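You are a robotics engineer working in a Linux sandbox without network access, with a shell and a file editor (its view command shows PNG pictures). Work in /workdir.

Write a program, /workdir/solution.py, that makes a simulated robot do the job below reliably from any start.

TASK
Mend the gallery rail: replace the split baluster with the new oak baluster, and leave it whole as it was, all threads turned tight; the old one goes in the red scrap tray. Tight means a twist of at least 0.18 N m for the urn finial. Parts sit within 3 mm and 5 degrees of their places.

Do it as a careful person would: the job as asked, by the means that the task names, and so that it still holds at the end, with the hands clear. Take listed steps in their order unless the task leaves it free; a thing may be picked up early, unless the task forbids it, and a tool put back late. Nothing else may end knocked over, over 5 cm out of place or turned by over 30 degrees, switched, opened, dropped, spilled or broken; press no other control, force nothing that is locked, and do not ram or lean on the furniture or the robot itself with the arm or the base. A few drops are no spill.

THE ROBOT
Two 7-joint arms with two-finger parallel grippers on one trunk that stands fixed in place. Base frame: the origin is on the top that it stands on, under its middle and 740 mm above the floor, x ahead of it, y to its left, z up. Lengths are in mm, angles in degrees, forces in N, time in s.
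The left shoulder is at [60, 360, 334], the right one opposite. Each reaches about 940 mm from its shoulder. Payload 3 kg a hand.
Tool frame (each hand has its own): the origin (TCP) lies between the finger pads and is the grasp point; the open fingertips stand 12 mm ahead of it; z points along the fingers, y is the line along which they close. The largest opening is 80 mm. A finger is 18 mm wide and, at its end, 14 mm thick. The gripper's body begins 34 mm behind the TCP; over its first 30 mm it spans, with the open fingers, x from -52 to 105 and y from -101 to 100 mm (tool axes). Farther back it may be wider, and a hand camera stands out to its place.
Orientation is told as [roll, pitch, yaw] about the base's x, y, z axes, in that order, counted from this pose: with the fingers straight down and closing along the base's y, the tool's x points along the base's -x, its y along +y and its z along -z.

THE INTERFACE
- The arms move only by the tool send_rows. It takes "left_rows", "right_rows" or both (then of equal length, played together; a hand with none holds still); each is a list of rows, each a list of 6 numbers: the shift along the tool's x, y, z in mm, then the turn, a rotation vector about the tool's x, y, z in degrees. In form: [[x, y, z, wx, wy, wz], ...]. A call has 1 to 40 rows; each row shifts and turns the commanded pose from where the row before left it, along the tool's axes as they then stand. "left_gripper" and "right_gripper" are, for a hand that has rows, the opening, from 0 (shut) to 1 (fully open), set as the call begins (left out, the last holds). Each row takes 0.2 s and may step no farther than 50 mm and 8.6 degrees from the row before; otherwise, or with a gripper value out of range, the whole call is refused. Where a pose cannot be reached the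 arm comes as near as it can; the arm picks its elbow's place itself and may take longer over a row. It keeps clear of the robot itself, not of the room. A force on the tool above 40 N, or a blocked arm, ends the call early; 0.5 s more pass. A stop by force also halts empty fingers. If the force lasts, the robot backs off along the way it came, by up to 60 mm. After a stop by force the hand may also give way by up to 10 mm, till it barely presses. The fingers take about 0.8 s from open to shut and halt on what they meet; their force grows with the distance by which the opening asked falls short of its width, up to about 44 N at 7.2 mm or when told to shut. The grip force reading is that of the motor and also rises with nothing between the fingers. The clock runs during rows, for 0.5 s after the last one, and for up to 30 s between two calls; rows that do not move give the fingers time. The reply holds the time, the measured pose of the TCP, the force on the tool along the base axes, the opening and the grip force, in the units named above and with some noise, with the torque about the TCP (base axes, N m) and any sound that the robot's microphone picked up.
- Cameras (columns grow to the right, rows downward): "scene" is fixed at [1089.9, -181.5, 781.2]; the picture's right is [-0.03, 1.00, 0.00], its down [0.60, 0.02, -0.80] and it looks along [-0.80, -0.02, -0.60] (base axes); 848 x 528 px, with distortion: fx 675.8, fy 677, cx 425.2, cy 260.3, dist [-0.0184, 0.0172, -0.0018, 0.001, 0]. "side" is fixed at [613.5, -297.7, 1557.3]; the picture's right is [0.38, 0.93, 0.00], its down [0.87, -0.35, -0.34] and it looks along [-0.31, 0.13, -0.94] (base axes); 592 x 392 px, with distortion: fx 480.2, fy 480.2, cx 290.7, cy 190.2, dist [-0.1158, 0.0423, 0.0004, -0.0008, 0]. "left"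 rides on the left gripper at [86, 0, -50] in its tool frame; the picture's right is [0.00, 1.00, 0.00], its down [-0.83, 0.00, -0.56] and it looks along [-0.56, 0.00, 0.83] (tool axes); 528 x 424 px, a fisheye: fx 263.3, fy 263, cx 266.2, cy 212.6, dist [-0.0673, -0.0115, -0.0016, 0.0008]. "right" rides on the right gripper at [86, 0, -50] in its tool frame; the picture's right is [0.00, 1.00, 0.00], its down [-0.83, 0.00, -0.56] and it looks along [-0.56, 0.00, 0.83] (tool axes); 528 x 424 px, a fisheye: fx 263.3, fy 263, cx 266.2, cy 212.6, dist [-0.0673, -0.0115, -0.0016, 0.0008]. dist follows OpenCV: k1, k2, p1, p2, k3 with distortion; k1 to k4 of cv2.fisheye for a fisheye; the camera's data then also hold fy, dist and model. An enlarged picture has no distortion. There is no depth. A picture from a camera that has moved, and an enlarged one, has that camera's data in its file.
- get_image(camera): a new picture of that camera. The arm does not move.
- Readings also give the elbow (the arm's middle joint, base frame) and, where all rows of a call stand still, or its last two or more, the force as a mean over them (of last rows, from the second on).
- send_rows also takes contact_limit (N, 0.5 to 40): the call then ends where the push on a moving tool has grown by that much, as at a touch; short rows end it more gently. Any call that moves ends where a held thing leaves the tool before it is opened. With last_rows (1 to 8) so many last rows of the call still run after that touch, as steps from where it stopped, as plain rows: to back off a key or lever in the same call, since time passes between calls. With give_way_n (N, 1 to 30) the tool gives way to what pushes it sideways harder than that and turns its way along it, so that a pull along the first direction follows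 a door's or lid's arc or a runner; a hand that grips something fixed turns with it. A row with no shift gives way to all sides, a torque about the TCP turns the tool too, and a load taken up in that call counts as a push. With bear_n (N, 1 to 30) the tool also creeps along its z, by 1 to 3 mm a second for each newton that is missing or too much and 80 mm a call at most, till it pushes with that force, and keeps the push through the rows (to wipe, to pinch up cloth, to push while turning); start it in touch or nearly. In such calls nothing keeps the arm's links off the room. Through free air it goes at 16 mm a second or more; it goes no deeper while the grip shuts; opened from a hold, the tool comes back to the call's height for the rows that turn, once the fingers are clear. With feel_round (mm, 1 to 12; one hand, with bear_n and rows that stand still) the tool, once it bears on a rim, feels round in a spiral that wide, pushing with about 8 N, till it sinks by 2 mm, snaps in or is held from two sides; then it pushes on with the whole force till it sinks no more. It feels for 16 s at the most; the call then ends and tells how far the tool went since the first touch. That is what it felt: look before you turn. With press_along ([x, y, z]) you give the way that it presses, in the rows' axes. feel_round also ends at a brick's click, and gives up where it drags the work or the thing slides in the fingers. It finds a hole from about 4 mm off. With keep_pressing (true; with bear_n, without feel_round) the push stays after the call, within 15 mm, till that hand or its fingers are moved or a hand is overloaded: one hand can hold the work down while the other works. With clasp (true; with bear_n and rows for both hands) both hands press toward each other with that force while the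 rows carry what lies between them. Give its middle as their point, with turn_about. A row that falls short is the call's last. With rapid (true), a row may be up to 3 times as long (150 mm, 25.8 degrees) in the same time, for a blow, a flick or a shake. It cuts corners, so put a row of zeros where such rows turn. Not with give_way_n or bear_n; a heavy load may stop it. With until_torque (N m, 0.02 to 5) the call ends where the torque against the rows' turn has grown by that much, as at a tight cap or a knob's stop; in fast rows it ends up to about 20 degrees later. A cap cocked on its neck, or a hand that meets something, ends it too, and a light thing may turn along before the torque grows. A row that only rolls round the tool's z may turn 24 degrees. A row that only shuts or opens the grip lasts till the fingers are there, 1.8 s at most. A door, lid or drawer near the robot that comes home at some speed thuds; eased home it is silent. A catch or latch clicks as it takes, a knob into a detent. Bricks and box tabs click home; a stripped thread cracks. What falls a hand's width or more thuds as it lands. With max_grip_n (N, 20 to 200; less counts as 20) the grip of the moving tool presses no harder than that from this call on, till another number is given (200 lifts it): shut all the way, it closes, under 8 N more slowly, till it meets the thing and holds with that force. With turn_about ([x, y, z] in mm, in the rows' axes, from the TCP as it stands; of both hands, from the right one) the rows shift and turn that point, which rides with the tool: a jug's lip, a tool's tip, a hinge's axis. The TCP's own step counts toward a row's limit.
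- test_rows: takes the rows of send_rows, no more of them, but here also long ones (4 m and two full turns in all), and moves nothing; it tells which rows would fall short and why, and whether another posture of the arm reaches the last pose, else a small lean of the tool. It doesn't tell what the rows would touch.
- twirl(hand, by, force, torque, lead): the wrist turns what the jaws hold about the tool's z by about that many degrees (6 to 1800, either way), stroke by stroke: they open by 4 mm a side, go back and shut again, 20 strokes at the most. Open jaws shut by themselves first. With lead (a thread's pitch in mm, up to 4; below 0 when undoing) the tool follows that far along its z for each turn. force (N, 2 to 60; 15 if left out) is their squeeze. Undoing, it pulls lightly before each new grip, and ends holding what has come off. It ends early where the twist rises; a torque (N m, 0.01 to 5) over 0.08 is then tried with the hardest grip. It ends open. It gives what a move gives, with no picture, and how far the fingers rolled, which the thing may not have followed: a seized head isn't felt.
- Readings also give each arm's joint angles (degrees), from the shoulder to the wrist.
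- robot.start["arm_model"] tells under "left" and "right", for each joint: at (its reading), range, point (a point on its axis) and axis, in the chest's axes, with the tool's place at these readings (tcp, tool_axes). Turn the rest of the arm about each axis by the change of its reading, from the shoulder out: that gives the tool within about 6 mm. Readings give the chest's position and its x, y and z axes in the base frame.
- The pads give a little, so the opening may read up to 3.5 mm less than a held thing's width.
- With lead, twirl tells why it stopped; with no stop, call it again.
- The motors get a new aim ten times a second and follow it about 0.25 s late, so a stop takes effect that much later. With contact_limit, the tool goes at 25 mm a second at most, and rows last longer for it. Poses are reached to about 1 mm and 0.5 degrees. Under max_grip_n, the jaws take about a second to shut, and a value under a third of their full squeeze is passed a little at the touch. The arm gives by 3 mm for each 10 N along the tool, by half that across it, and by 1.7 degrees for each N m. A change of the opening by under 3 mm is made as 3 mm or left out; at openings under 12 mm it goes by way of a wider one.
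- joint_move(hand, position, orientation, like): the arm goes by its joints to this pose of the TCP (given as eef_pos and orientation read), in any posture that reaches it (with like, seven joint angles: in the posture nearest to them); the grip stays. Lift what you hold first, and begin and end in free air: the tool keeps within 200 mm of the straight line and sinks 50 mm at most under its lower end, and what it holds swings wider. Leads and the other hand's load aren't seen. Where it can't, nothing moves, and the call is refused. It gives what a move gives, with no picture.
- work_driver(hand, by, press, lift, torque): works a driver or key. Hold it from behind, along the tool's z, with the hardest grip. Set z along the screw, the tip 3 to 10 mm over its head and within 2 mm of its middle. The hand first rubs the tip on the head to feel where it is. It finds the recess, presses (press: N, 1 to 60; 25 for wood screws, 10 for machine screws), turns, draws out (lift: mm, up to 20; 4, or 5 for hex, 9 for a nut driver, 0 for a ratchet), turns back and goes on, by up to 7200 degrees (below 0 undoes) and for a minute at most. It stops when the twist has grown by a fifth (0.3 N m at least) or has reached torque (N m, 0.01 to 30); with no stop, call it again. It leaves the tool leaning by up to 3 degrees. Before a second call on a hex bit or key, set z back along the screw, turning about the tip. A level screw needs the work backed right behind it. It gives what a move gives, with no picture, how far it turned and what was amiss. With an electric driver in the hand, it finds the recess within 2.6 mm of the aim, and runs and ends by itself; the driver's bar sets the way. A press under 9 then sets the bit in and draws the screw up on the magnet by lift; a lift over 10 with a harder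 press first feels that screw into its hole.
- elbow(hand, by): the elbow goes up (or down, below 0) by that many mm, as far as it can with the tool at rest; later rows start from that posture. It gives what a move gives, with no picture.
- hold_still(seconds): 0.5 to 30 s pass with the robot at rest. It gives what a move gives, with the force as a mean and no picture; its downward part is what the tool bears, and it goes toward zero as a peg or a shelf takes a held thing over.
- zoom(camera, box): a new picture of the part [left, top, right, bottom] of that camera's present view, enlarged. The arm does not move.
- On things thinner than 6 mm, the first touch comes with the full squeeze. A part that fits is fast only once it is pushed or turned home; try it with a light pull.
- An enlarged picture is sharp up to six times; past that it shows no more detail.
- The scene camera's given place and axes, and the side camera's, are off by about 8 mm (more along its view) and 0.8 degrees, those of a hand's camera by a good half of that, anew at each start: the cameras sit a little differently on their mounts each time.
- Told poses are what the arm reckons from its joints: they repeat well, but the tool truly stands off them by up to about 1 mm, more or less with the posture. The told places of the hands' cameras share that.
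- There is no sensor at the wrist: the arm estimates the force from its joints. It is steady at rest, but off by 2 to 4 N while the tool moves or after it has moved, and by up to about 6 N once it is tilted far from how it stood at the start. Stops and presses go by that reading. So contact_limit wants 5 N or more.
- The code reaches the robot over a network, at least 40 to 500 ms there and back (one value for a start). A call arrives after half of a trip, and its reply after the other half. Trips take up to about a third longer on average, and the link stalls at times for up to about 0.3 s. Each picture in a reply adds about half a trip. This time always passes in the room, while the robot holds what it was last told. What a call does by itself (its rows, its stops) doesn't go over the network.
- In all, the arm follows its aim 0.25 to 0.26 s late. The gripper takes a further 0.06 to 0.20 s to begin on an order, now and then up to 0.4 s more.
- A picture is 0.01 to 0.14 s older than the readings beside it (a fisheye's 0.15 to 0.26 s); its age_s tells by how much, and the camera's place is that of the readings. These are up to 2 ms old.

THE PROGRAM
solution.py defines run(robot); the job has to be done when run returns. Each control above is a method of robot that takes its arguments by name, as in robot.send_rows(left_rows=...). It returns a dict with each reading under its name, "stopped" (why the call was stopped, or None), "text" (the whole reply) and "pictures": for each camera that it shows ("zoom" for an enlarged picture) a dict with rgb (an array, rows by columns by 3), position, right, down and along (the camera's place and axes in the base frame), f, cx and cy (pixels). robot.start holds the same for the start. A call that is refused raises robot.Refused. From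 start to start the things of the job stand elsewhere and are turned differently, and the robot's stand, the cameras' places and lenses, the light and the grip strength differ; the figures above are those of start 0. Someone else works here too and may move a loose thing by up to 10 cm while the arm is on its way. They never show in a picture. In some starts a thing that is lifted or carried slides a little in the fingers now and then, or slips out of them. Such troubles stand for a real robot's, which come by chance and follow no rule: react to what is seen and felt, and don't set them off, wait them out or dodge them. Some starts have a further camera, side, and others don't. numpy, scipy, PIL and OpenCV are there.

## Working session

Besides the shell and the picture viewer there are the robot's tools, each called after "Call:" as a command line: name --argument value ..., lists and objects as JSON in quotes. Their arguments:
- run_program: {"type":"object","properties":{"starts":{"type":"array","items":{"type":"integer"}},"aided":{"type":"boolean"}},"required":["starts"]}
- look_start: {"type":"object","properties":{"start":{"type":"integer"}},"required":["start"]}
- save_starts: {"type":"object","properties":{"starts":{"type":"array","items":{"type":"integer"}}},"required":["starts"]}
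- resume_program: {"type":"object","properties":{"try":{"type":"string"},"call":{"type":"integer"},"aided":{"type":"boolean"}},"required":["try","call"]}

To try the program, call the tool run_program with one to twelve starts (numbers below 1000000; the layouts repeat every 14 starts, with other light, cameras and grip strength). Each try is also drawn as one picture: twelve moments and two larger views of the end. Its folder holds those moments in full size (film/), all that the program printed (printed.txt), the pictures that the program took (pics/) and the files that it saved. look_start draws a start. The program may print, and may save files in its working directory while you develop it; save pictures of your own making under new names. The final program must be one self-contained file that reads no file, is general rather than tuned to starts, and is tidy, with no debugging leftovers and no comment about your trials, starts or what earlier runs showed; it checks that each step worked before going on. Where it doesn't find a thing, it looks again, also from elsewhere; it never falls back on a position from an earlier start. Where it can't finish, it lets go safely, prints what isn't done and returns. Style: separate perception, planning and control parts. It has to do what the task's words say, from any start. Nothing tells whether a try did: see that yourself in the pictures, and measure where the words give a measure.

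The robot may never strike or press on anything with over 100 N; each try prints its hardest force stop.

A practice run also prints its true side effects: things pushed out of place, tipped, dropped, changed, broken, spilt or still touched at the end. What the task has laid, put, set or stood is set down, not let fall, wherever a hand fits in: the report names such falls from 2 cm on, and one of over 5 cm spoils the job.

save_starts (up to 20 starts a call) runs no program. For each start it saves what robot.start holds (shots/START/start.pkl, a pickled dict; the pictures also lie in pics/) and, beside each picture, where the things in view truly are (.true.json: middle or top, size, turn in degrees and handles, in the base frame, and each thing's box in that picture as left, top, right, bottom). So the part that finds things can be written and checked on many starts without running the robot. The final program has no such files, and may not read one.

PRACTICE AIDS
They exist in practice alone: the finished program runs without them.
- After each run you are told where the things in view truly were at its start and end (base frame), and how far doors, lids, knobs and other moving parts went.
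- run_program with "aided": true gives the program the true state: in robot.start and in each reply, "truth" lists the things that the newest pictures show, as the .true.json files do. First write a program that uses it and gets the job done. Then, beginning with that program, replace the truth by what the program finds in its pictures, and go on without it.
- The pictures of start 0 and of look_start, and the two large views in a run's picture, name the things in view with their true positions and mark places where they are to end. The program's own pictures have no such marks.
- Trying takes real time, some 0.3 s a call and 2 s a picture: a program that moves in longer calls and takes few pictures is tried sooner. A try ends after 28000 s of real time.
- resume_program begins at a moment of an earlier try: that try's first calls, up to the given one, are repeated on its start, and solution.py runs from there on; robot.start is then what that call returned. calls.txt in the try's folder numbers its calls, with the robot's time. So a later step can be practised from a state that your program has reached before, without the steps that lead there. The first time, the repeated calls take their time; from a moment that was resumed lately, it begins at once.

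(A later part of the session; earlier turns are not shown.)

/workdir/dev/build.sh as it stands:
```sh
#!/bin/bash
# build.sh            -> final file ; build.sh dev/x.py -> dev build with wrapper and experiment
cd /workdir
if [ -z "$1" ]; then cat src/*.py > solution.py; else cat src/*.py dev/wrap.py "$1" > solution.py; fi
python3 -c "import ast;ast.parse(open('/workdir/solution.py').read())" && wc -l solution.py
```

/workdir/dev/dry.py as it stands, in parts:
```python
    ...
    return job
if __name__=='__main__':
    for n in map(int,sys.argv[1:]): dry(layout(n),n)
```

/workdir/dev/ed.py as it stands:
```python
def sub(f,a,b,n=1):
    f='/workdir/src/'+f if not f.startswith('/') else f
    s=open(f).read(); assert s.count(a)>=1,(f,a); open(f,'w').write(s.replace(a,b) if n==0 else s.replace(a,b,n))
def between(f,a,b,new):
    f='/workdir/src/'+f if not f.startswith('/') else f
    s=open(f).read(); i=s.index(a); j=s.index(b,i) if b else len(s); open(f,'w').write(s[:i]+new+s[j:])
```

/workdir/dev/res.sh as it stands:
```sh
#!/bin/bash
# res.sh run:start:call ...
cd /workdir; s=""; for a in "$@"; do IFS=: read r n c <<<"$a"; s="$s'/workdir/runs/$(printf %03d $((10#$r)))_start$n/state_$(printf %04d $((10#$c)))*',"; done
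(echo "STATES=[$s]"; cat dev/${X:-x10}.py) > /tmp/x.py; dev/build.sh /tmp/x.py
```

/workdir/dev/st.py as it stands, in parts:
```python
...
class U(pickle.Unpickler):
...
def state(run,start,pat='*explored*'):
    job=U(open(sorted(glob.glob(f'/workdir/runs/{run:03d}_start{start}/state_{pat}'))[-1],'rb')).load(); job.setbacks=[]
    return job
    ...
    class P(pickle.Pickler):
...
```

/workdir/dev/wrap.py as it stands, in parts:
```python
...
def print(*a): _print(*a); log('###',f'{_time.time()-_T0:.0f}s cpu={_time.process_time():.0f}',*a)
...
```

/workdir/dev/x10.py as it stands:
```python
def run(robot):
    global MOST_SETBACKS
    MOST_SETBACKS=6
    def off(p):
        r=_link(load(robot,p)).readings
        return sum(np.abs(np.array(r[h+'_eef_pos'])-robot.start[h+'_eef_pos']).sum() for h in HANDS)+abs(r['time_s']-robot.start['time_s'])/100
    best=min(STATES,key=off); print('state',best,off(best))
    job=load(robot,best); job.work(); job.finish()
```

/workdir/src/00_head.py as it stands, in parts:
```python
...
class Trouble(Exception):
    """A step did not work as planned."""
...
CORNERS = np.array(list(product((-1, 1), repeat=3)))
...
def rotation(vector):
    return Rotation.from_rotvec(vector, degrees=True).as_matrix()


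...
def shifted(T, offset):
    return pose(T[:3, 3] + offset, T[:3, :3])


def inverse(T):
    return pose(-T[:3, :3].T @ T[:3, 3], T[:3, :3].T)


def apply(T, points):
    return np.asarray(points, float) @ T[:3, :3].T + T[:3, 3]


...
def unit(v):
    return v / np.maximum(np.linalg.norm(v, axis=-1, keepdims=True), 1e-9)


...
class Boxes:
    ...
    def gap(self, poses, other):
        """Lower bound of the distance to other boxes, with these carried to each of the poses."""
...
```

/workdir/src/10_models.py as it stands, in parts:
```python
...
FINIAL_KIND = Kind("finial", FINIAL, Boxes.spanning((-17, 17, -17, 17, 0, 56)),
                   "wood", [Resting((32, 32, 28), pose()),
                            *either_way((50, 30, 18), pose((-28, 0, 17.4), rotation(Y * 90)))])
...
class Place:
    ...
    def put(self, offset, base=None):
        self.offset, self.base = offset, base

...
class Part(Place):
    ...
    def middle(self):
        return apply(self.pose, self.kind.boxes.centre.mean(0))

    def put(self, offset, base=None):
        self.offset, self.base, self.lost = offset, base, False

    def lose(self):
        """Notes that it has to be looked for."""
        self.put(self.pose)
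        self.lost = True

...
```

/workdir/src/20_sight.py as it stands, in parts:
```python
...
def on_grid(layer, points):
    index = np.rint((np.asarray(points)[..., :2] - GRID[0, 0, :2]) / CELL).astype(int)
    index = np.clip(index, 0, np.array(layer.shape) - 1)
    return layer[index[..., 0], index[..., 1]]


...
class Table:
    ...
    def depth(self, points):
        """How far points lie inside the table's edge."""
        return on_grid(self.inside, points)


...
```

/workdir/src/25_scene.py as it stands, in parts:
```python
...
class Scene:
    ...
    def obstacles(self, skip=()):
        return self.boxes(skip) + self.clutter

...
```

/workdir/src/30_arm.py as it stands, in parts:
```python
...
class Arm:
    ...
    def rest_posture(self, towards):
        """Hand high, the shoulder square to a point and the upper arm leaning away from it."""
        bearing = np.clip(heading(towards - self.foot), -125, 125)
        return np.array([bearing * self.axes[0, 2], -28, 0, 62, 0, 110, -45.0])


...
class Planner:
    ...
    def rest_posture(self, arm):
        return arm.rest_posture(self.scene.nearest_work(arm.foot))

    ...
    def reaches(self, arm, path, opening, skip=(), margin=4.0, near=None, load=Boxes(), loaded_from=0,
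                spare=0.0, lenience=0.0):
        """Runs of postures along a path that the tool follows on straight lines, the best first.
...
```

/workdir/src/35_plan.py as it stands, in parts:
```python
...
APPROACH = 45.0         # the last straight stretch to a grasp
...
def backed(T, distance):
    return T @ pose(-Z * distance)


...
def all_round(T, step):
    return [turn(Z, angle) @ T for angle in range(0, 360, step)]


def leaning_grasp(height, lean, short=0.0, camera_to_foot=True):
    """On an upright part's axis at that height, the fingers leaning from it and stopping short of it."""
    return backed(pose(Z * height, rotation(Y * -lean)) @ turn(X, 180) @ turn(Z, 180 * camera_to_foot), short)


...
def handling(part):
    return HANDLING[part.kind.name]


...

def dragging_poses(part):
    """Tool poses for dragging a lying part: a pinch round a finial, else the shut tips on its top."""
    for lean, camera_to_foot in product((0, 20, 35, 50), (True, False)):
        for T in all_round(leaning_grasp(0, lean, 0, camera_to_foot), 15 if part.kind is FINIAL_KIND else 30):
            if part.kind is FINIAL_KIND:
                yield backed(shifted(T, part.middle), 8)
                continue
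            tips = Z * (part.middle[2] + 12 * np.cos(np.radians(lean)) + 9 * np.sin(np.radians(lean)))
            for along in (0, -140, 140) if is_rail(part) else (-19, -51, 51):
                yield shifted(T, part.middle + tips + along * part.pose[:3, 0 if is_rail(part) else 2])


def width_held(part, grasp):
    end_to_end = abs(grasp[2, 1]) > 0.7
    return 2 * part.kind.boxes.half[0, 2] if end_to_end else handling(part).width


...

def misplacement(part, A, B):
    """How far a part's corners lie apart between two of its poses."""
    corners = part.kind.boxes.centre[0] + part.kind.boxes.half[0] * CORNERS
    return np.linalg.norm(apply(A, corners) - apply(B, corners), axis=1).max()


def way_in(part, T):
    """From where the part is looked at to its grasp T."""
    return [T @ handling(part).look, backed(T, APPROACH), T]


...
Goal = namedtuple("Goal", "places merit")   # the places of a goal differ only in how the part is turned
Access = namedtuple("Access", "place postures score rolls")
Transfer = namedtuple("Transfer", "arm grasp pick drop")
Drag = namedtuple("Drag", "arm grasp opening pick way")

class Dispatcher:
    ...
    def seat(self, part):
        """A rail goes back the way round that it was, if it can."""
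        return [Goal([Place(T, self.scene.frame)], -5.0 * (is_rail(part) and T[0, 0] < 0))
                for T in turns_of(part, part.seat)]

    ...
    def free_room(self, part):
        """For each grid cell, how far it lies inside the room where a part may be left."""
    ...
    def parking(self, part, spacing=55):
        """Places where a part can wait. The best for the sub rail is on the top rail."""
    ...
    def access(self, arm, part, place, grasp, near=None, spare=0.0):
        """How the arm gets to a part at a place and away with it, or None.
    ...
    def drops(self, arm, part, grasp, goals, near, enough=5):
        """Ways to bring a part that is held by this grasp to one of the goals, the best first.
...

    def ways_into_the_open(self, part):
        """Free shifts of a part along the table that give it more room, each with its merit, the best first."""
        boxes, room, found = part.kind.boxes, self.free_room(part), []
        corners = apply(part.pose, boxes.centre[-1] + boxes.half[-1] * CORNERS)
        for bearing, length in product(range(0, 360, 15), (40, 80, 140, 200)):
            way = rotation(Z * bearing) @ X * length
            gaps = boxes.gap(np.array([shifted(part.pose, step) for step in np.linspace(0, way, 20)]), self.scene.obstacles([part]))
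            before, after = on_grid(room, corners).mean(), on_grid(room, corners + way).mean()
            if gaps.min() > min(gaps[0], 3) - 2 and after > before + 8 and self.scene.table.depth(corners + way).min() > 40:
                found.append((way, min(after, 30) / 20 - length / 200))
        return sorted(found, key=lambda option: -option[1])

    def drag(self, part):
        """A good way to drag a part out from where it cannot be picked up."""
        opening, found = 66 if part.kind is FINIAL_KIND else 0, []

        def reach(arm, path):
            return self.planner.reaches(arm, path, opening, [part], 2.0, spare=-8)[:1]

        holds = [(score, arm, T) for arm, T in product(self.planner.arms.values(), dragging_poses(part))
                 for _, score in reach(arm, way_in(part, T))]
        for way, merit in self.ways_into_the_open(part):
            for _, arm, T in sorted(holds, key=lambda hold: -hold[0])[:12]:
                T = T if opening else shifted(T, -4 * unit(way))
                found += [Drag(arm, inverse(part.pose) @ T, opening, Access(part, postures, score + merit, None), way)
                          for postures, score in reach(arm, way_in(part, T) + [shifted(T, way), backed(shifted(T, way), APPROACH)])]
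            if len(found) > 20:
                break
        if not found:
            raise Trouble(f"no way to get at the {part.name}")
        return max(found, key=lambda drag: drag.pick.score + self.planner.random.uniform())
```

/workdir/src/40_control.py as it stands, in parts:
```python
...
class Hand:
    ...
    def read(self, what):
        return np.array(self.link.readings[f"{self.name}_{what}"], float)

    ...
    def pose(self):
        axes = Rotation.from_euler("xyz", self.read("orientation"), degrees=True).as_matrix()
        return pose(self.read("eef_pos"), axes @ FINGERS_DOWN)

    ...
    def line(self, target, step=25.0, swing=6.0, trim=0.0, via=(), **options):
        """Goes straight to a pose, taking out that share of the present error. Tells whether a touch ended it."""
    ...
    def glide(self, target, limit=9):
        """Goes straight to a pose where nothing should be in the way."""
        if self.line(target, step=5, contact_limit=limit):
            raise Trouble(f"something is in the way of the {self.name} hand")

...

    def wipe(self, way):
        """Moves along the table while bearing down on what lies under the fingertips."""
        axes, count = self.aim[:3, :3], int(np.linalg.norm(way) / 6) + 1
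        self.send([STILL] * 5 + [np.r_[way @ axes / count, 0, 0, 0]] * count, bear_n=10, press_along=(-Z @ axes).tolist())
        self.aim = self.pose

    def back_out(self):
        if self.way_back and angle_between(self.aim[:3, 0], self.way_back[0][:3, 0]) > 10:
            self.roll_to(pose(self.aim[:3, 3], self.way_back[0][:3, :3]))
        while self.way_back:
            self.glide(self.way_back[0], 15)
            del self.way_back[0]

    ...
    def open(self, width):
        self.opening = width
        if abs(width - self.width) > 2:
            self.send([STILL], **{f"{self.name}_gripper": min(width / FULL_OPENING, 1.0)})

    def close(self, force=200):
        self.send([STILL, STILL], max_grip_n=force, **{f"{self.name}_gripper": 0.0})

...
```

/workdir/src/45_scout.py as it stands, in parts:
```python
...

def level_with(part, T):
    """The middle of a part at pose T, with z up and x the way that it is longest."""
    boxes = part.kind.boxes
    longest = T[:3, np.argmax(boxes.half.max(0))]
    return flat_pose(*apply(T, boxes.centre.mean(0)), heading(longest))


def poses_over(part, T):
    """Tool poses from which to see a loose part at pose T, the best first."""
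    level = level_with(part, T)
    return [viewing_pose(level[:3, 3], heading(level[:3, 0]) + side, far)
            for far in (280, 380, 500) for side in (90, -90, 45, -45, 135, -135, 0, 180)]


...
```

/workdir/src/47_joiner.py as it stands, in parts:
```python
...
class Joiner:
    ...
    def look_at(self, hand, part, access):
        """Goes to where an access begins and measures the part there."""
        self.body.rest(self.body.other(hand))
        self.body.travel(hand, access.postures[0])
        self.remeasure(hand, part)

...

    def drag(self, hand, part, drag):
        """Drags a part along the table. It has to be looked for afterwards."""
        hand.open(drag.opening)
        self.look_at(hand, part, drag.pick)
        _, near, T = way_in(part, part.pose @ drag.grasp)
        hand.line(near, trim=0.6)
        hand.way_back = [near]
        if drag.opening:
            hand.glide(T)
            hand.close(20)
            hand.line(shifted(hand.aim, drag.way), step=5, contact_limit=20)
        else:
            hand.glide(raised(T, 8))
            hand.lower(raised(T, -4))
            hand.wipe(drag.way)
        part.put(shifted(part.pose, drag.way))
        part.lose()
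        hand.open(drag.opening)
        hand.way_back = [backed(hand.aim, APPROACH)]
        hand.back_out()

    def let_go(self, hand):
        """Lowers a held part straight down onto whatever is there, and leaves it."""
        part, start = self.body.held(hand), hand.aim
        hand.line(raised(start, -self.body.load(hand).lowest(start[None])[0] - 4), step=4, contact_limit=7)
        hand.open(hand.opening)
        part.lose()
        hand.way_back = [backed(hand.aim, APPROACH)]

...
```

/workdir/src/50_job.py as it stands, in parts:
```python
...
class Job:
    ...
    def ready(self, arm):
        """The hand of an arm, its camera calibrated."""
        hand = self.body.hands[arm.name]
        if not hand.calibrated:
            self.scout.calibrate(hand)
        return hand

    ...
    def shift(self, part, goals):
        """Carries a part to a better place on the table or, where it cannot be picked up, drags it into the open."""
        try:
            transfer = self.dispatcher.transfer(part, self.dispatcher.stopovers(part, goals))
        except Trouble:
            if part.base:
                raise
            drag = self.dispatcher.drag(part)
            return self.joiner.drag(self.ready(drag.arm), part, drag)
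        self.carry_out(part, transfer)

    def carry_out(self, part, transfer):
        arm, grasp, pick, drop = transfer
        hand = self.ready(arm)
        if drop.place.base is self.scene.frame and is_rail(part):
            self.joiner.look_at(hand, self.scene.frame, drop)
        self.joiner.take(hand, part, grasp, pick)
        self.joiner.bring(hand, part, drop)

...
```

```bash
cd /workdir/dev; cat > /tmp/e.py <<'E'
from ed import *
between('40_control.py','    def wipe(self, way):','    def back_out(self):','')
between('47_joiner.py','    def drag(self, hand, part, drag):','    def let_go(','''    def slide(self, hand, part, slide):
        """Slides a part along the table. It has to be looked for afterwards."""
        hand.open(slide.opening)
        self.look_at(hand, part, slide.pick)
        _, near, T = way_in(part, part.pose @ slide.grasp)
        hand.line(near, trim=0.6)
        hand.way_back = [near]
        hand.glide(T)
        hand.close(20)
        part.put(shifted(part.pose, slide.way))
        part.lose()
        hand.line(shifted(T, slide.way), step=5, contact_limit=15)
        hand.open(slide.opening)
        hand.way_back = [backed(hand.aim, APPROACH)]
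        hand.back_out()

''')
between('35_plan.py','def dragging_poses(part):','def width_held(','''def sliding_poses(part, way):
    """Tool poses for sliding a lying part one way: a pinch round a finial, else the shut tips behind its end."""
    for lean, camera_to_foot in product((0, 20, 35, 50), (True, False)):
        for T in all_round(leaning_grasp(0, lean, 0, camera_to_foot), 15):
            if part.kind is FINIAL_KIND:
                yield backed(shifted(T, part.middle), 8)
            else:
                behind = part.middle * [1, 1, 0] - unit(way) * (part.kind.boxes.half.max() + 20)
                yield backed(shifted(T, behind + Z * (3 + 9 * np.sin(np.radians(lean)))), 12)


''')
sub('35_plan.py','Drag = namedtuple("Drag", "arm grasp opening pick way")','Slide = namedtuple("Slide", "arm grasp opening pick way")')
between('35_plan.py','    def ways_into_the_open(self, part):',None,'''    def ways_into_the_open(self, part):
        """Free shifts of a part along the table that give it more room, each with its merit, the best first."""
        boxes, room, found = part.kind.boxes, self.free_room(part), []
        corners, level = apply(part.pose, boxes.centre[-1] + boxes.half[-1] * CORNERS), level_with(part, part.pose)
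        for bearing, length in product(range(0, 360, 15 if part.kind is FINIAL_KIND else 180), range(40, 300, 50)):
            way = level[:3, :3] @ rotation(Z * bearing) @ X * length
            gaps = boxes.gap(np.array([shifted(part.pose, step) for step in np.linspace(0, way, 20)]), self.scene.obstacles([part]))
            before, after = on_grid(room, corners).mean(), on_grid(room, corners + way).mean()
            if gaps.min() > min(gaps[0], 3) - 4 and after > before + 8 and self.scene.table.depth(corners + way).min() > 40:
                found.append((way, min(after, 30) / 20 - length / 200))
        return sorted(found, key=lambda option: -option[1])

    def slide(self, part):
        """A good way to slide a part out from where it cannot be picked up."""
        pinched, found = part.kind is FINIAL_KIND, []
        opening = 66 * pinched

        def reach(arm, path, skip):
            return self.planner.reaches(arm, path, opening, skip, 1.5, spare=-8)[:1]

        for way, merit in self.ways_into_the_open(part)[:20]:
            for arm, T in product(self.planner.arms.values(), sliding_poses(part, way)):
                path = way_in(part, T) + [shifted(T, way), backed(shifted(T, way), APPROACH)]
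                found += [Slide(arm, inverse(part.pose) @ T, opening, Access(part, postures, score + merit, None), way)
                          for postures, score in reach(arm, path, [part]) if pinched or reach(arm, path[:3], [])]
            if len(found) > 10:
                break
        if not found:
            raise Trouble(f"no way to get at the {part.name}")
        return max(found, key=lambda slide: slide.pick.score + self.planner.random.uniform())
''')
sub('50_job.py','''            drag = self.dispatcher.drag(part)
            return self.joiner.drag(self.ready(drag.arm), part, drag)''','''            slide = self.dispatcher.slide(part)
            return self.joiner.slide(self.ready(slide.arm), part, slide)''')
sub('50_job.py','drags it into the open','slides it into the open')
s=open('/workdir/src/45_scout.py').read(); i=s.index('def level_with'); j=s.index('def poses_over'); blk=s[i:j]
open('/workdir/src/45_scout.py','w').write(s[:i]+s[j:])
sub('35_plan.py','def misplacement(',blk+'def misplacement(')
E
PYTHONPATH=. python3 /tmp/e.py; grep -n "BALUSTER_KIND =" -A4 ../src/10_models.py;  grep -n "RAIL_KIND =" -A3 ../src/10_models.py; grep -n "FRAME_KIND =" -A4 ../src/10_models.py; cat /tmp/mc.py
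```

```text
158:BALUSTER_KIND = Kind("baluster", BALUSTER, Boxes.spanning((-11, 11, -11, 11, 11, 131), (-7, 7, -7, 7, 0, 142)),
159-                     "wood", either_way((138, 18, 14), pose((-71, 0, 11), rotation(Y * 90))))
160-SUB_RAIL_KIND = Kind("sub rail", SUB_RAIL, Boxes.spanning((-190, 190, -20, 20, 0, 14)),
161-                     "wood", [Resting((380, 40, 10), pose())])
162-TOP_RAIL_KIND = Kind("top rail", TOP_RAIL, Boxes.spanning((-197, 197, -25.5, 25.5, 0, 18)),
160:SUB_RAIL_KIND = Kind("sub rail", SUB_RAIL, Boxes.spanning((-190, 190, -20, 20, 0, 14)),
161-                     "wood", [Resting((380, 40, 10), pose())])
162:TOP_RAIL_KIND = Kind("top rail", TOP_RAIL, Boxes.spanning((-197, 197, -25.5, 25.5, 0, 18)),
163-                     "wood", [Resting((394, 51, 12), pose())])
164-FINIAL_KIND = Kind("finial", FINIAL, Boxes.spanning((-17, 17, -17, 17, 0, 56)),
165-                   "wood", [Resting((32, 32, 28), pose()),
153:FRAME_KIND = Kind("frame", FRAME,
154-                  Boxes.spanning((-200, 200, -34, 34, 0, BASE_TOP),
155-                                 *[(x - 20, x + 20, -20, 20, BASE_TOP, POST_TOP) for x in STUDS],
156-                                 *[(x - 3, x + 3, -3, 3, POST_TOP, STUD_TOP) for x in STUDS]),
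157-                  "wood", [])
from st import *
rng=np.random.default_rng(int(sys.argv[2])); what=sys.argv[1]
runs=[(30,s) for s in range(28,35)]+[(31,s) for s in (35,36,38,39,40,41)]+[(35,s) for s in range(44,49)]
tally={}
for trial in range(int(sys.argv[3])):
    run,start=runs[rng.integers(len(runs))]
    pat={'finial':'*take-off-the-finial*','baluster':'*fit-the-new*','rail':'*fit-the-top-rail*'}[what]
    j=state(run,start,pat); sc=j.scene; P=j.body.planner; d=j.dispatcher
    for a in P.arms.values(): a.q=P.rest_posture(a)
    part={'finial':[f for f in sc.finials if f.base is sc.frame][:1],'baluster':[sc.new],'rail':[sc.top_rail]}[what][0]
    c=(sc.frame.pose@part.seat)[:3,3]
    while True:
        xy=c[:2]+rng.normal(0,140,2); rest=part.kind.restings[-1]; T=flat_pose(*xy,0,rng.uniform(0,360))@rest.pose; part.put(T)
        m=part.middle; pts=apply(T,part.kind.boxes.centre[-1]+part.kind.boxes.half[-1]*CORNERS)
        if part.kind.boxes.gap(T[None],sc.obstacles([part]))[0]>0 and sc.table.depth(pts).min()>10 and np.linalg.norm(pts[:,:2],axis=1).min()>58 and min(np.linalg.norm(pts-a.foot,axis=1).min() for a in P.arms.values())>115: break
    t0=time.process_time(); plain=handling(part).grasps+handling(part).spare_grasps
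    r='plain' if d.picks(part,plain) else 'awkward' if d.picks(part,plain+awkward_grasps(part),-8) else 'NONE'
    if r=='NONE':
        try: g=d.drag(part); r='drag'; print('  drag',g.arm.name,g.way.round(),'z',(part.pose@g.grasp)[:3,2].round(1),'%.1f %.0fs'%(g.pick.score,time.process_time()-t0)) if trial<12 else 0
        except Trouble: pass
    tally[r]=tally.get(r,0)+1
    if r=='NONE':
        L=inverse(sc.frame.pose); ax=L[:3,:3]@T[:3,0 if is_rail(part) else 2]
        print(start,'at',m[:2].round(),'in frame',apply(L,m)[:2].round(),'yaw %.0f'%heading(ax),'gap %.0f'%part.kind.boxes.gap(T[None],sc.obstacles([part]))[0],why_drag(d,part),flush=True)
print(what,tally)
```

```bash
cd /workdir/runs/036_start50; awk '/SCENARIO finial/{f=1} f' log.txt | grep -E "Step|Setback|PLAN|TRUTH|HELD" | cut -c1-200 | head -70
```

```text
     TRUTH urnfinia[430,450,106]/148/0
   HELD finial change [ 0.82 -0.68 -0.23 -0.49 -0.04  0.07] vs nominal [  0.04  -0.61   6.94  -0.41 -61.95   0.33] at [430.18 450.39  79.56]
### 1575s cpu=444 Setback: the left arm was stopped: stopped (left hand): the held thing left the tool; the commanded pose is now the measured one
### 1575s cpu=444 Step: find the finial
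     TRUTH urnfinia[544,18,18]/144/90
### 1622s cpu=456 Step: fit the finial
   PLAN finial right scores -0.5 -5.2 to [270.  210.   17.4] yaw -170 cpu 7
     TRUTH urnfinia[544,19,97]/144/90
   HELD finial change [-0.12 -0.19 -1.05  0.28  0.1   0.08] vs nominal [ -0.22  -0.22   6.58   0.28 -89.89  -0.16] at [560.07  40.39  97.26]
     TRUTH urnfinia[271,210,97]/100/90
   HELD finial change [-0.26 -0.03  0.53  0.24  0.02 -0.08] vs nominal [ -0.47  -0.28   7.11   0.41 -89.87  -0.41] at [297.75 214.67  97.12]
     TRUTH urnfinia[271,209,18]/100/90
### 1721s cpu=491 Setback: the finial needed a stopover
### 1721s cpu=491 Step: fit the finial
   PLAN finial right scores -0.2 -4.6 to [230.  250.   17.4] yaw -60 cpu 3
     TRUTH urnfinia[271,208,97]/100/90
     TRUTH urnfinia[271,208,98]/100/90
   HELD finial change [ 0.37 -0.18  0.01 -0.15  0.1   0.01] vs nominal [  0.5   -0.16   6.64  -0.11 -89.89   0.13] at [298.27 212.91  97.7 ]
     TRUTH urnfinia[230,250,97]/-150/90
   HELD finial change [ 0.53  0.34  0.09 -0.22  0.05  0.02] vs nominal [  1.03   0.21   6.72  -0.27 -89.84   0.31] at [216.79 273.15  97.14]
     TRUTH urnfinia[229,251,17]/-150/90
### 1811s cpu=527 Setback: the finial needed a stopover
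### 1811s cpu=527 Step: fit the finial
   PLAN finial right scores -0.2 -4.5 to [230.  250.   17.4] yaw -80 cpu 6
### 1859s cpu=560 Setback: the right hand was stopped: stopped in row 8 (right hand): the held thing left the tool; the commanded pose is now the measured one
### 1860s cpu=560 Step: find the finial
     TRUTH urnfinia[230,251,18]/-150/90
### 1876s cpu=565 Step: fit the finial
   PLAN finial right scores -0.4 -4.7 to [270.  290.   17.4] yaw -80 cpu 5
     TRUTH urnfinia[230,251,97]/-150/90
   HELD finial change [ 1.07  0.07  0.01 -0.3   0.14  0.17] vs nominal [  1.3    0.11   6.53  -0.11 -89.9    0.37] at [216.54 274.59  97.62]
     TRUTH urnfinia[270,290,97]/-170/90
   HELD finial change [ 0.03 -0.32 -0.12 -0.23 -0.05 -0.03] vs nominal [  1.33  -0.19   6.41  -0.31 -89.96   0.52] at [265.19 316.58  97.61]
     TRUTH urnfinia[270,291,17]/-170/90
### 1930s cpu=596 Setback: the finial needed a stopover
### 1930s cpu=596 Step: fit the finial
   PLAN finial right scores -0.4 -4.5 to [230.  250.   17.4] yaw -20 cpu 4
     TRUTH urnfinia[270,291,97]/-170/90
   HELD finial change [ 0.44 -0.07  0.03 -0.23  0.08  0.03] vs nominal [  0.4   -0.04   6.54  -0.16 -89.99   0.2 ] at [265.22 317.83  97.6 ]
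     TRUTH urnfinia[229,250,98]/-110/90
   HELD finial change [ 0.16  0.34 -0.29 -0.27  0.08  0.1 ] vs nominal [  0.57   0.34   6.25  -0.29 -89.91   0.49] at [203.99 259.21  98.2 ]
     TRUTH urnfinia[229,252,17]/-110/90
### 1983s cpu=624 Setback: the finial needed a stopover
### 1983s cpu=624 Step: fit the finial
   PLAN finial left scores -1.2 22.4 to [310. 330.  28.] yaw 0 cpu 5
     TRUTH urnfinia[228,252,97]/-110/90
   HELD finial change [ 0.58 -0.57 -0.65 -0.34 -0.18 -0.06] vs nominal [  0.63  -0.53   7.03  -0.33 -62.06   0.13] at [203.3  261.85  97.24]
     TRUTH urnfinia[310,330,106]/-142/0
   HELD finial change [-1.33  0.26 -0.22 -0.31  0.4   0.32] vs nominal [ -0.64  -0.22   6.81  -0.44 -61.67   0.59] at [310.21 330.17  79.06]
     TRUTH urnfinia[310,330,28]/-141/0
### 2044s cpu=657 Setback: the finial needed a stopover
### 2044s cpu=657 Step: fit the finial
   PLAN finial left scores -1.0 0.8 to [ 149.83 -137.93  210.96] yaw 39 cpu 14
     TRUTH urnfinia[310,330,108]/-142/0
   HELD finial change [ 0.15 -0.72 -0.95 -0.15 -0.32  0.1 ] vs nominal [ 0.39 -0.72 -0.83 -0.15 -0.49  0.1 ] at [310.62 330.89  80.73]
     TRUTH urnfinia[150,-138,248]/26/0
   HELD finial change [ 0.15  1.24  0.29 -0.08  0.02  0.54] vs nominal [ 0.55  0.53 -0.54 -0.22 -0.47  0.64] at [ 150.19 -137.46  220.44]
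     TRUTH galleryb[266,-16,95]/46/0 oakbalus[189,-97,90]/46/0 oakbalus[228,-57,90]/46/0 oakbalus[344,64,90]/46/0 mortised[267,-17,157]/46/0 moldedto[267,-17,173]/46/0 urnfinia[150,-138,209]/-10/0
### 2235s cpu=677 Step: fit the finial
   PLAN finial right scores -0.3 1.2 to [382.79 105.13 209.86] yaw -57 cpu 7
   HELD finial change [ 0.12 -0.09 -0.27 -0.25 -0.34  0.01] vs nominal [ 0.29 -0.09 -0.44 -0.25 -0.39  0.01] at [390.23 -90.84  80.54]
     TRUTH urnfinia[382,105,247]/107/0
   HELD finial change [-0.06  0.35 -0.13  0.06 -0.01 -0.03] vs nominal [ 0.24  0.27 -0.56 -0.19 -0.4  -0.02] at [382.3  104.53 219.66]
     TRUTH oakbalus[188,-97,90]/46/0 oakbalus[267,-17,90]/46/0 oakbalus[306,23,90]/-134/0 oakbalus[345,63,90]/46/0 urnfinia[149,-137,209]/-10/0 urnfinia[383,103,209]/72/0
### 2388s cpu=687 Step: check the result
```

```bash
cd /workdir/dev; sed -i 's/d.drag(part)/d.slide(part)/; s/,why_drag(d,part)/,"ways",len(d.ways_into_the_open(part))/' /tmp/mc.py; (OMP_NUM_THREADS=1 PYTHONPATH=.:$PYTHONPATH timeout 550 python3 /tmp/mc.py baluster 1 25 > /tmp/m1.txt 2>&1 &) ; OMP_NUM_THREADS=1 PYTHONPATH=.:$PYTHONPATH timeout 550 python3 /tmp/mc.py rail 1 25 > /tmp/m2.txt 2>&1; sleep 20; cat /tmp/m1.txt /tmp/m2.txt | cut -c1-200
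```

```text
38 at [ 36. -52.] in frame [-39.  93.] yaw -46 gap 3 ways 1
40 at [99. 69.] in frame [-42. 123.] yaw -144 gap 17 ways 0
46 at [266. 141.] in frame [251.   8.] yaw -43 gap 1 ways 0
31 at [ 72. -32.] in frame [78. 96.] yaw 4 gap 47 ways 3
31 at [112. -14.] in frame [96. 56.] yaw 2 gap 9 ways 5
45 at [-132.  -53.] in frame [ 62. 299.] yaw -21 gap 50 ways 4
39 at [96.  8.] in frame [ 57. 110.] yaw -133 gap 19 ways 6
41 at [42.  2.] in frame [-16. 141.] yaw 58 gap 42 ways 2
45 at [ 32. -94.] in frame [ 17. 136.] yaw -81 gap 31 ways 4
46 at [  9. -91.] in frame [-81. 109.] yaw 104 gap 4 ways 0
40 at [96. 54.] in frame [-53. 114.] yaw -126 gap 19 ways 2
baluster {'awkward': 6, 'NONE': 11, 'plain': 8}
36 at [34.  6.] in frame [-142.  183.] yaw -175 gap 55 ways 0
38 at [106.  37.] in frame [74. 97.] yaw -4 gap 10 ways 2
30 at [47. 37.] in frame [162. 117.] yaw -2 gap 56 ways 1
  drag right [-69. -58.   0.] z [-0.  -0.6 -0.8] -0.6 10s
39 at [  59. -380.] in frame [-332.  106.] yaw 178 gap 34 ways 0
31 at [34. -3.] in frame [107. 134.] yaw -179 gap 71 ways 0
46 at [40. 47.] in frame [ 55. 152.] yaw 15 gap 41 ways 3
46 at [-62.  32.] in frame [-11. 232.] yaw 41 gap 3 ways 0
45 at [ 259. -240.] in frame [-134.  -88.] yaw -173 gap 5 ways 0
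40 at [ 57. 239.] in frame [ 39. 279.] yaw -91 gap 48 ways 0
41 at [-1. 44.] in frame [-19. 201.] yaw 42 gap 3 ways 0
36 at [ 76. -48.] in frame [-152.  116.] yaw 7 gap 51 ways 1
41 at [ 104. -428.] in frame [-267. -214.] yaw -177 gap 33 ways 0
44 at [-10. -53.] in frame [ 96. 200.] yaw -26 gap 31 ways 1
28 at [ 273. -128.] in frame [ 89. -96.] yaw 8 gap 9 ways 1
rail {'NONE': 14, 'drag': 6, 'awkward': 3, 'plain': 2}
```

```bash
cd /workdir/dev; cat > /tmp/e.py <<'E'
from ed import *
between('35_plan.py','    def stopovers(self, part, goals):','    def access(','''    def stopovers(self, part, goals):
        """Sets of parking places for a part that cannot go to its goal at once.

        First those from where it can, then those from where it gets to these, then all others.
        """
        elsewhere = [goal for goal in self.parking(part) + self.parking(part, 220)
                     if min(misplacement(part, place.pose, part.pose) for place in goal.places) > 30]
        last = self.leading_to(goals, part, handling(part).grasps, elsewhere)
        yield last
        yield self.leading_to(last, part, handling(part).grasps + handling(part).spare_grasps,
                              [goal for goal in elsewhere if abs(goal.places[0].pose[2, 2] - part.pose[2, 2]) < 0.7])
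        yield [Goal(places, merit + self.planner.random.uniform(0, 3)) for places, merit in elsewhere]

    def leading_to(self, goals, part, grasps, candidates, enough=16):
        """The candidate places from which one of these grasps brings a part to one of the goals."""
        onward = [(arm, grasp) for arm, grasp in product(self.planner.arms.values(), grasps)
                  if self.drops(arm, part, grasp, goals, None, 1)]
        found = []
        for places, merit in sorted(candidates, key=lambda goal: -goal.merit):
            usable = [place for place in places if any(self.access(arm, part, place, grasp) for arm, grasp in onward)]
            found += [Goal(usable, merit)] * bool(usable)
            if len(found) == enough:
                break
        return found

''')
between('50_job.py','    def shift(self, part, goals):','    def carry_out(','''    def shift(self, part, goals):
        """Carries a part to a better place on the table or, where it cannot be picked up, slides it into the open."""
        for stopovers in filter(None, self.dispatcher.stopovers(part, goals)):
            try:
                transfer = self.dispatcher.transfer(part, stopovers)
            except Trouble:
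                continue
            return self.carry_out(part, transfer)
        if part.base:
            raise Trouble(f"no way to move the {part.name}")
        slide = self.dispatcher.slide(part)
        self.joiner.slide(self.ready(slide.arm), part, slide)

''')
E
PYTHONPATH=. python3 /tmp/e.py; ls ../runs/036_start50/state*finial* | xargs -n1 basename | tr '\n' ' '; cat > /tmp/a.py <<'E'
from st import *
def chain(job,part,goalf):
    d=job.dispatcher; P=d.planner
    for n in range(6):
        for a in P.arms.values(): a.q=P.rest_posture(a)
        t0=time.process_time(); goals=goalf()
        try: t=d.transfer(part,goals); print('  direct',t.arm.name,round(time.process_time()-t0)); return
        except Trouble: pass
        for level,s in enumerate(d.stopovers(part,goals)):
            if not s: continue
            try: t=d.transfer(part,s)
            except Trouble: continue
            part.put(t.drop.place.pose); print('  level',level,len(s),t.arm.name,part.middle.round(),'up',part.pose[2,2].round(),round(time.process_time()-t0),'s',flush=True); break
        else: print('  stuck',round(time.process_time()-t0)); return
if __name__=='__main__':
  for a in sys.argv[1:]:
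    r,s,c,nm=a.split(':'); job=state(int(r),int(s),c+'*'); sc=job.scene
    part=sc.new if nm=='new' else min((f for f in sc.finials if f.base is None),key=lambda f:f.pose[2,2])
    print(a,part.middle.round()); chain(job,part,lambda:job.dispatcher.seat(part))
E
cp /tmp/a.py /tmp/chain.py; C=$(ls ../runs/036_start50/state*fit-the-finial* | sed -n 2p | xargs basename | cut -d_ -f2); (OMP_NUM_THREADS=1 PYTHONPATH=.:$PYTHONPATH timeout 550 python3 /tmp/chain.py 36:45:0624:new > /tmp/m1.txt 2>&1 &); OMP_NUM_THREADS=1 PYTHONPATH=.:$PYTHONPATH timeout 550 python3 /tmp/chain.py 36:50:$C:fin; sleep 100; cat /tmp/m1.txt
```

```text
state_0163_take-off-the-finial.pkl state_0748_fit-the-finial.pkl state_0776_find-the-finial.pkl state_0814_fit-the-finial.pkl state_0852_fit-the-finial.pkl state_0877_fit-the-finial.pkl state_0890_find-the-finial.pkl state_0917_fit-the-finial.pkl state_0951_fit-the-finial.pkl state_0975_fit-the-finial.pkl state_1016_fit-the-finial.pkl state_1149_fit-the-finial.pkl 36:50:0814:fin [543.  19.  17.]
  level 0 16 right [510.  30.  28.] up 1.0 33 s
  direct left 9
36:45:0624:new [  30. -160.   11.]
  level 2 58 left [330.  60.  11.] up 0.0 130 s
```

```bash
cat /tmp/m1.txt; cd /workdir; dev/res.sh 36:49:327 35:43:1009 36:50:814
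```

```text
36:45:0624:new [  30. -160.   11.]
  level 2 58 left [330.  60.  11.] up 0.0 130 s
2541 solution.py
```

Call:
resume_program --try "036_start49" --call 327 --aided true

```text
start 49: the program ran to its end; ended at 1515 s after 584 calls; force stops 0; side effects: none; picture: runs/039_start49/film.png
truly, at the start (base frame, mm): gallery base rail middle [258.0, 57.0, 95.0], turned 47.0 degrees; oak baluster middle [182.0, -25.0, 90.0], turned 47.0 degrees; oak baluster middle [220.0, 16.0, 90.0], turned 47.0 degrees; oak baluster middle [258.0, 57.0, 90.0], turned 47.0 degrees; oak baluster middle [451.0, 34.0, 11.0], turned 58.0 degrees; oak baluster middle [335.0, 139.0, 90.0], turned 47.0 degrees; mortised sub rail middle [258.0, 57.0, 157.0], turned 47.0 degrees; molded top rail middle [258.0, 57.0, 173.0], turned 47.0 degrees; urn finial middle [144.0, -66.0, 209.0], turned 47.0 degrees; urn finial middle [373.0, 180.0, 209.0], turned 47.0 degrees; split baluster middle [297.0, 98.0, 90.0], turned 47.0 degrees; red scrap tray top [559.0, 247.0, 4.0], turned 45.0 degrees; red scrap tray middle [559.0, 247.0, 15.0], turned 45.0 degrees
truly, at the end (base frame, mm): gallery base rail middle [252.0, 56.0, 95.0], turned 48.0 degrees; oak baluster middle [178.0, -28.0, 90.0], turned 48.0 degrees; oak baluster middle [215.0, 14.0, 90.0], turned 48.0 degrees; oak baluster middle [252.0, 55.0, 90.0], turned 48.0 degrees; oak baluster middle [289.0, 97.0, 90.0], turned -132.0 degrees; oak baluster middle [326.0, 139.0, 90.0], turned 48.0 degrees; mortised sub rail middle [252.0, 56.0, 157.0], turned 48.0 degrees; molded top rail middle [252.0, 56.0, 173.0], turned 48.0 degrees; urn finial middle [141.0, -70.0, 209.0], turned 46.0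 degrees; urn finial middle [364.0, 181.0, 209.0], turned 78.0 degrees; split baluster middle [559.0, 247.0, 15.0], turned 45.0 degrees; red scrap tray top [559.0, 247.0, 4.0], turned 45.0 degrees
state /workdir/runs/036_start49/state_0327* 0.9999999999999716
Step: find the sub rail
Step: take off the sub rail
Step: scrap the split baluster
Step: fit the new baluster
Step: fit the sub rail
Step: fit the top rail
Setback: the right hand was stopped: stopped in row 6 (right hand): the held thing left the tool; the commanded pose is now the measured one
Step: find the top rail
Step: fit the top rail
Step: fit the finial
Step: fit the finial
Step: check the result
The gallery rail is mended.
```

Call:
resume_program --try "035_start43" --call 1009 --aided true

```text
start 43: the program ran to its end; ended at 1820 s after 6 calls; force stops 0; side effects: none; picture: runs/040_start43/film.png
truly, at the start (base frame, mm): gallery base rail middle [148.0, -90.0, 95.0], turned 36.0 degrees; oak baluster middle [57.0, -156.0, 90.0], turned 36.0 degrees; oak baluster middle [103.0, -123.0, 90.0], turned 36.0 degrees; oak baluster middle [148.0, -90.0, 90.0], turned 36.0 degrees; oak baluster middle [400.0, -70.0, 11.0], turned 53.0 degrees; oak baluster middle [239.0, -25.0, 90.0], turned 36.0 degrees; mortised sub rail middle [148.0, -90.0, 157.0], turned 36.0 degrees; molded top rail middle [148.0, -90.0, 173.0], turned 36.0 degrees; urn finial middle [12.0, -189.0, 209.0], turned 36.0 degrees; urn finial middle [284.0, 8.0, 209.0], turned 36.0 degrees; split baluster middle [193.0, -58.0, 90.0], turned 36.0 degrees; red scrap tray top [417.0, 106.0, 4.0], turned 45.0 degrees; red scrap tray middle [417.0, 106.0, 15.0], turned 45.0 degrees
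truly, at the end (base frame, mm): gallery base rail middle [149.0, -90.0, 95.0], turned 36.0 degrees; oak baluster middle [58.0, -156.0, 90.0], turned 36.0 degrees; oak baluster middle [103.0, -123.0, 90.0], turned 36.0 degrees; oak baluster middle [148.0, -90.0, 90.0], turned 36.0 degrees; oak baluster middle [194.0, -57.0, 90.0], turned 36.0 degrees; oak baluster middle [239.0, -24.0, 90.0], turned 36.0 degrees; mortised sub rail middle [149.0, -90.0, 157.0], turned 36.0 degrees; molded top rail middle [149.0, -90.0, 173.0], turned 36.0 degrees; urn finial middle [13.0, -189.0, 209.0], turned 92.0 degrees; urn finial middle [32.0, 80.0, 18.0], turned 164.0 degrees; split baluster middle [423.0, 79.0, 25.0], turned -16.0 degrees; red scrap tray top [417.0, 106.0, 4.0], turned 45.0 degrees
truly, parts that move: air compressor safety valve ring slides from 0 (shut) to 8 (open) mm: -0 at the start, -0 to -0 on the way, -0 at the end
state /workdir/runs/035_start43/state_1009* 0.5180000000000102
Not done: finial not in its place; finial not tight; split baluster not in the tray.
```

```bash
cd /workdir; sed -i 's/job=load(robot,best); job.work()/job=load(robot,best); job.setbacks=[]; job.work()/' dev/x10.py; dev/res.sh 35:43:1009 36:50:814; grep -E "Step|TRUTH.*gallery" runs/039_start49/log.txt | sed -E 's/.*(galleryb[^ ]*).*/\1/' | cut -c1-80; cat /tmp/m1.txt
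```

```text
2541 solution.py
### 289s cpu=1 Step: find the sub rail
galleryb[259,57,95]/47/0
### 300s cpu=4 Step: take off the sub rail
galleryb[259,61,95]/47/1
galleryb[251,56,95]/48/0
### 356s cpu=21 Step: scrap the split baluster
### 393s cpu=29 Step: fit the new baluster
### 427s cpu=35 Step: fit the sub rail
### 471s cpu=42 Step: fit the top rail
### 484s cpu=45 Step: find the top rail
### 502s cpu=49 Step: fit the top rail
### 540s cpu=53 Step: fit the finial
galleryb[252,56,95]/48/0
### 694s cpu=62 Step: fit the finial
### 826s cpu=69 Step: check the result
36:45:0624:new [  30. -160.   11.]
  level 2 58 left [330.  60.  11.] up 0.0 130 s
  level 0 16 left [360. 130.  11.] up 0.0 28 s
  direct left 2
```

Call:
resume_program --try "035_start43" --call 1009 --aided true

```text
start 43: the program ran to its end; ended at 2248 s after 221 calls; force stops 0; side effects: none; picture: runs/041_start43/film.png
truly, at the start (base frame, mm): gallery base rail middle [148.0, -90.0, 95.0], turned 36.0 degrees; oak baluster middle [57.0, -156.0, 90.0], turned 36.0 degrees; oak baluster middle [103.0, -123.0, 90.0], turned 36.0 degrees; oak baluster middle [148.0, -90.0, 90.0], turned 36.0 degrees; oak baluster middle [400.0, -70.0, 11.0], turned 53.0 degrees; oak baluster middle [239.0, -25.0, 90.0], turned 36.0 degrees; mortised sub rail middle [148.0, -90.0, 157.0], turned 36.0 degrees; molded top rail middle [148.0, -90.0, 173.0], turned 36.0 degrees; urn finial middle [12.0, -189.0, 209.0], turned 36.0 degrees; urn finial middle [284.0, 8.0, 209.0], turned 36.0 degrees; split baluster middle [193.0, -58.0, 90.0], turned 36.0 degrees; red scrap tray top [417.0, 106.0, 4.0], turned 45.0 degrees; red scrap tray middle [417.0, 106.0, 15.0], turned 45.0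 degrees
truly, at the end (base frame, mm): gallery base rail middle [149.0, -91.0, 95.0], turned 36.0 degrees; oak baluster middle [58.0, -157.0, 90.0], turned 36.0 degrees; oak baluster middle [104.0, -124.0, 90.0], turned 36.0 degrees; oak baluster middle [149.0, -91.0, 90.0], turned 36.0 degrees; oak baluster middle [194.0, -58.0, 90.0], turned 36.0 degrees; oak baluster middle [240.0, -26.0, 90.0], turned 36.0 degrees; mortised sub rail middle [149.0, -91.0, 157.0], turned 36.0 degrees; molded top rail middle [150.0, -91.0, 173.0], turned 36.0 degrees; urn finial middle [13.0, -189.0, 209.0], turned 92.0 degrees; urn finial middle [285.0, 7.0, 209.0], turned 151.0 degrees; split baluster middle [417.0, 106.0, 15.0], turned -44.0 degrees; red scrap tray top [417.0, 106.0, 4.0], turned 45.0 degrees
state /workdir/runs/035_start43/state_1009* 0.6179999999999033
Step: scrap the split baluster
Step: fit the finial
Setback: the right arm fell short
Step: put the finial aside
Step: fit the finial
Step: check the result
The gallery rail is mended.
```

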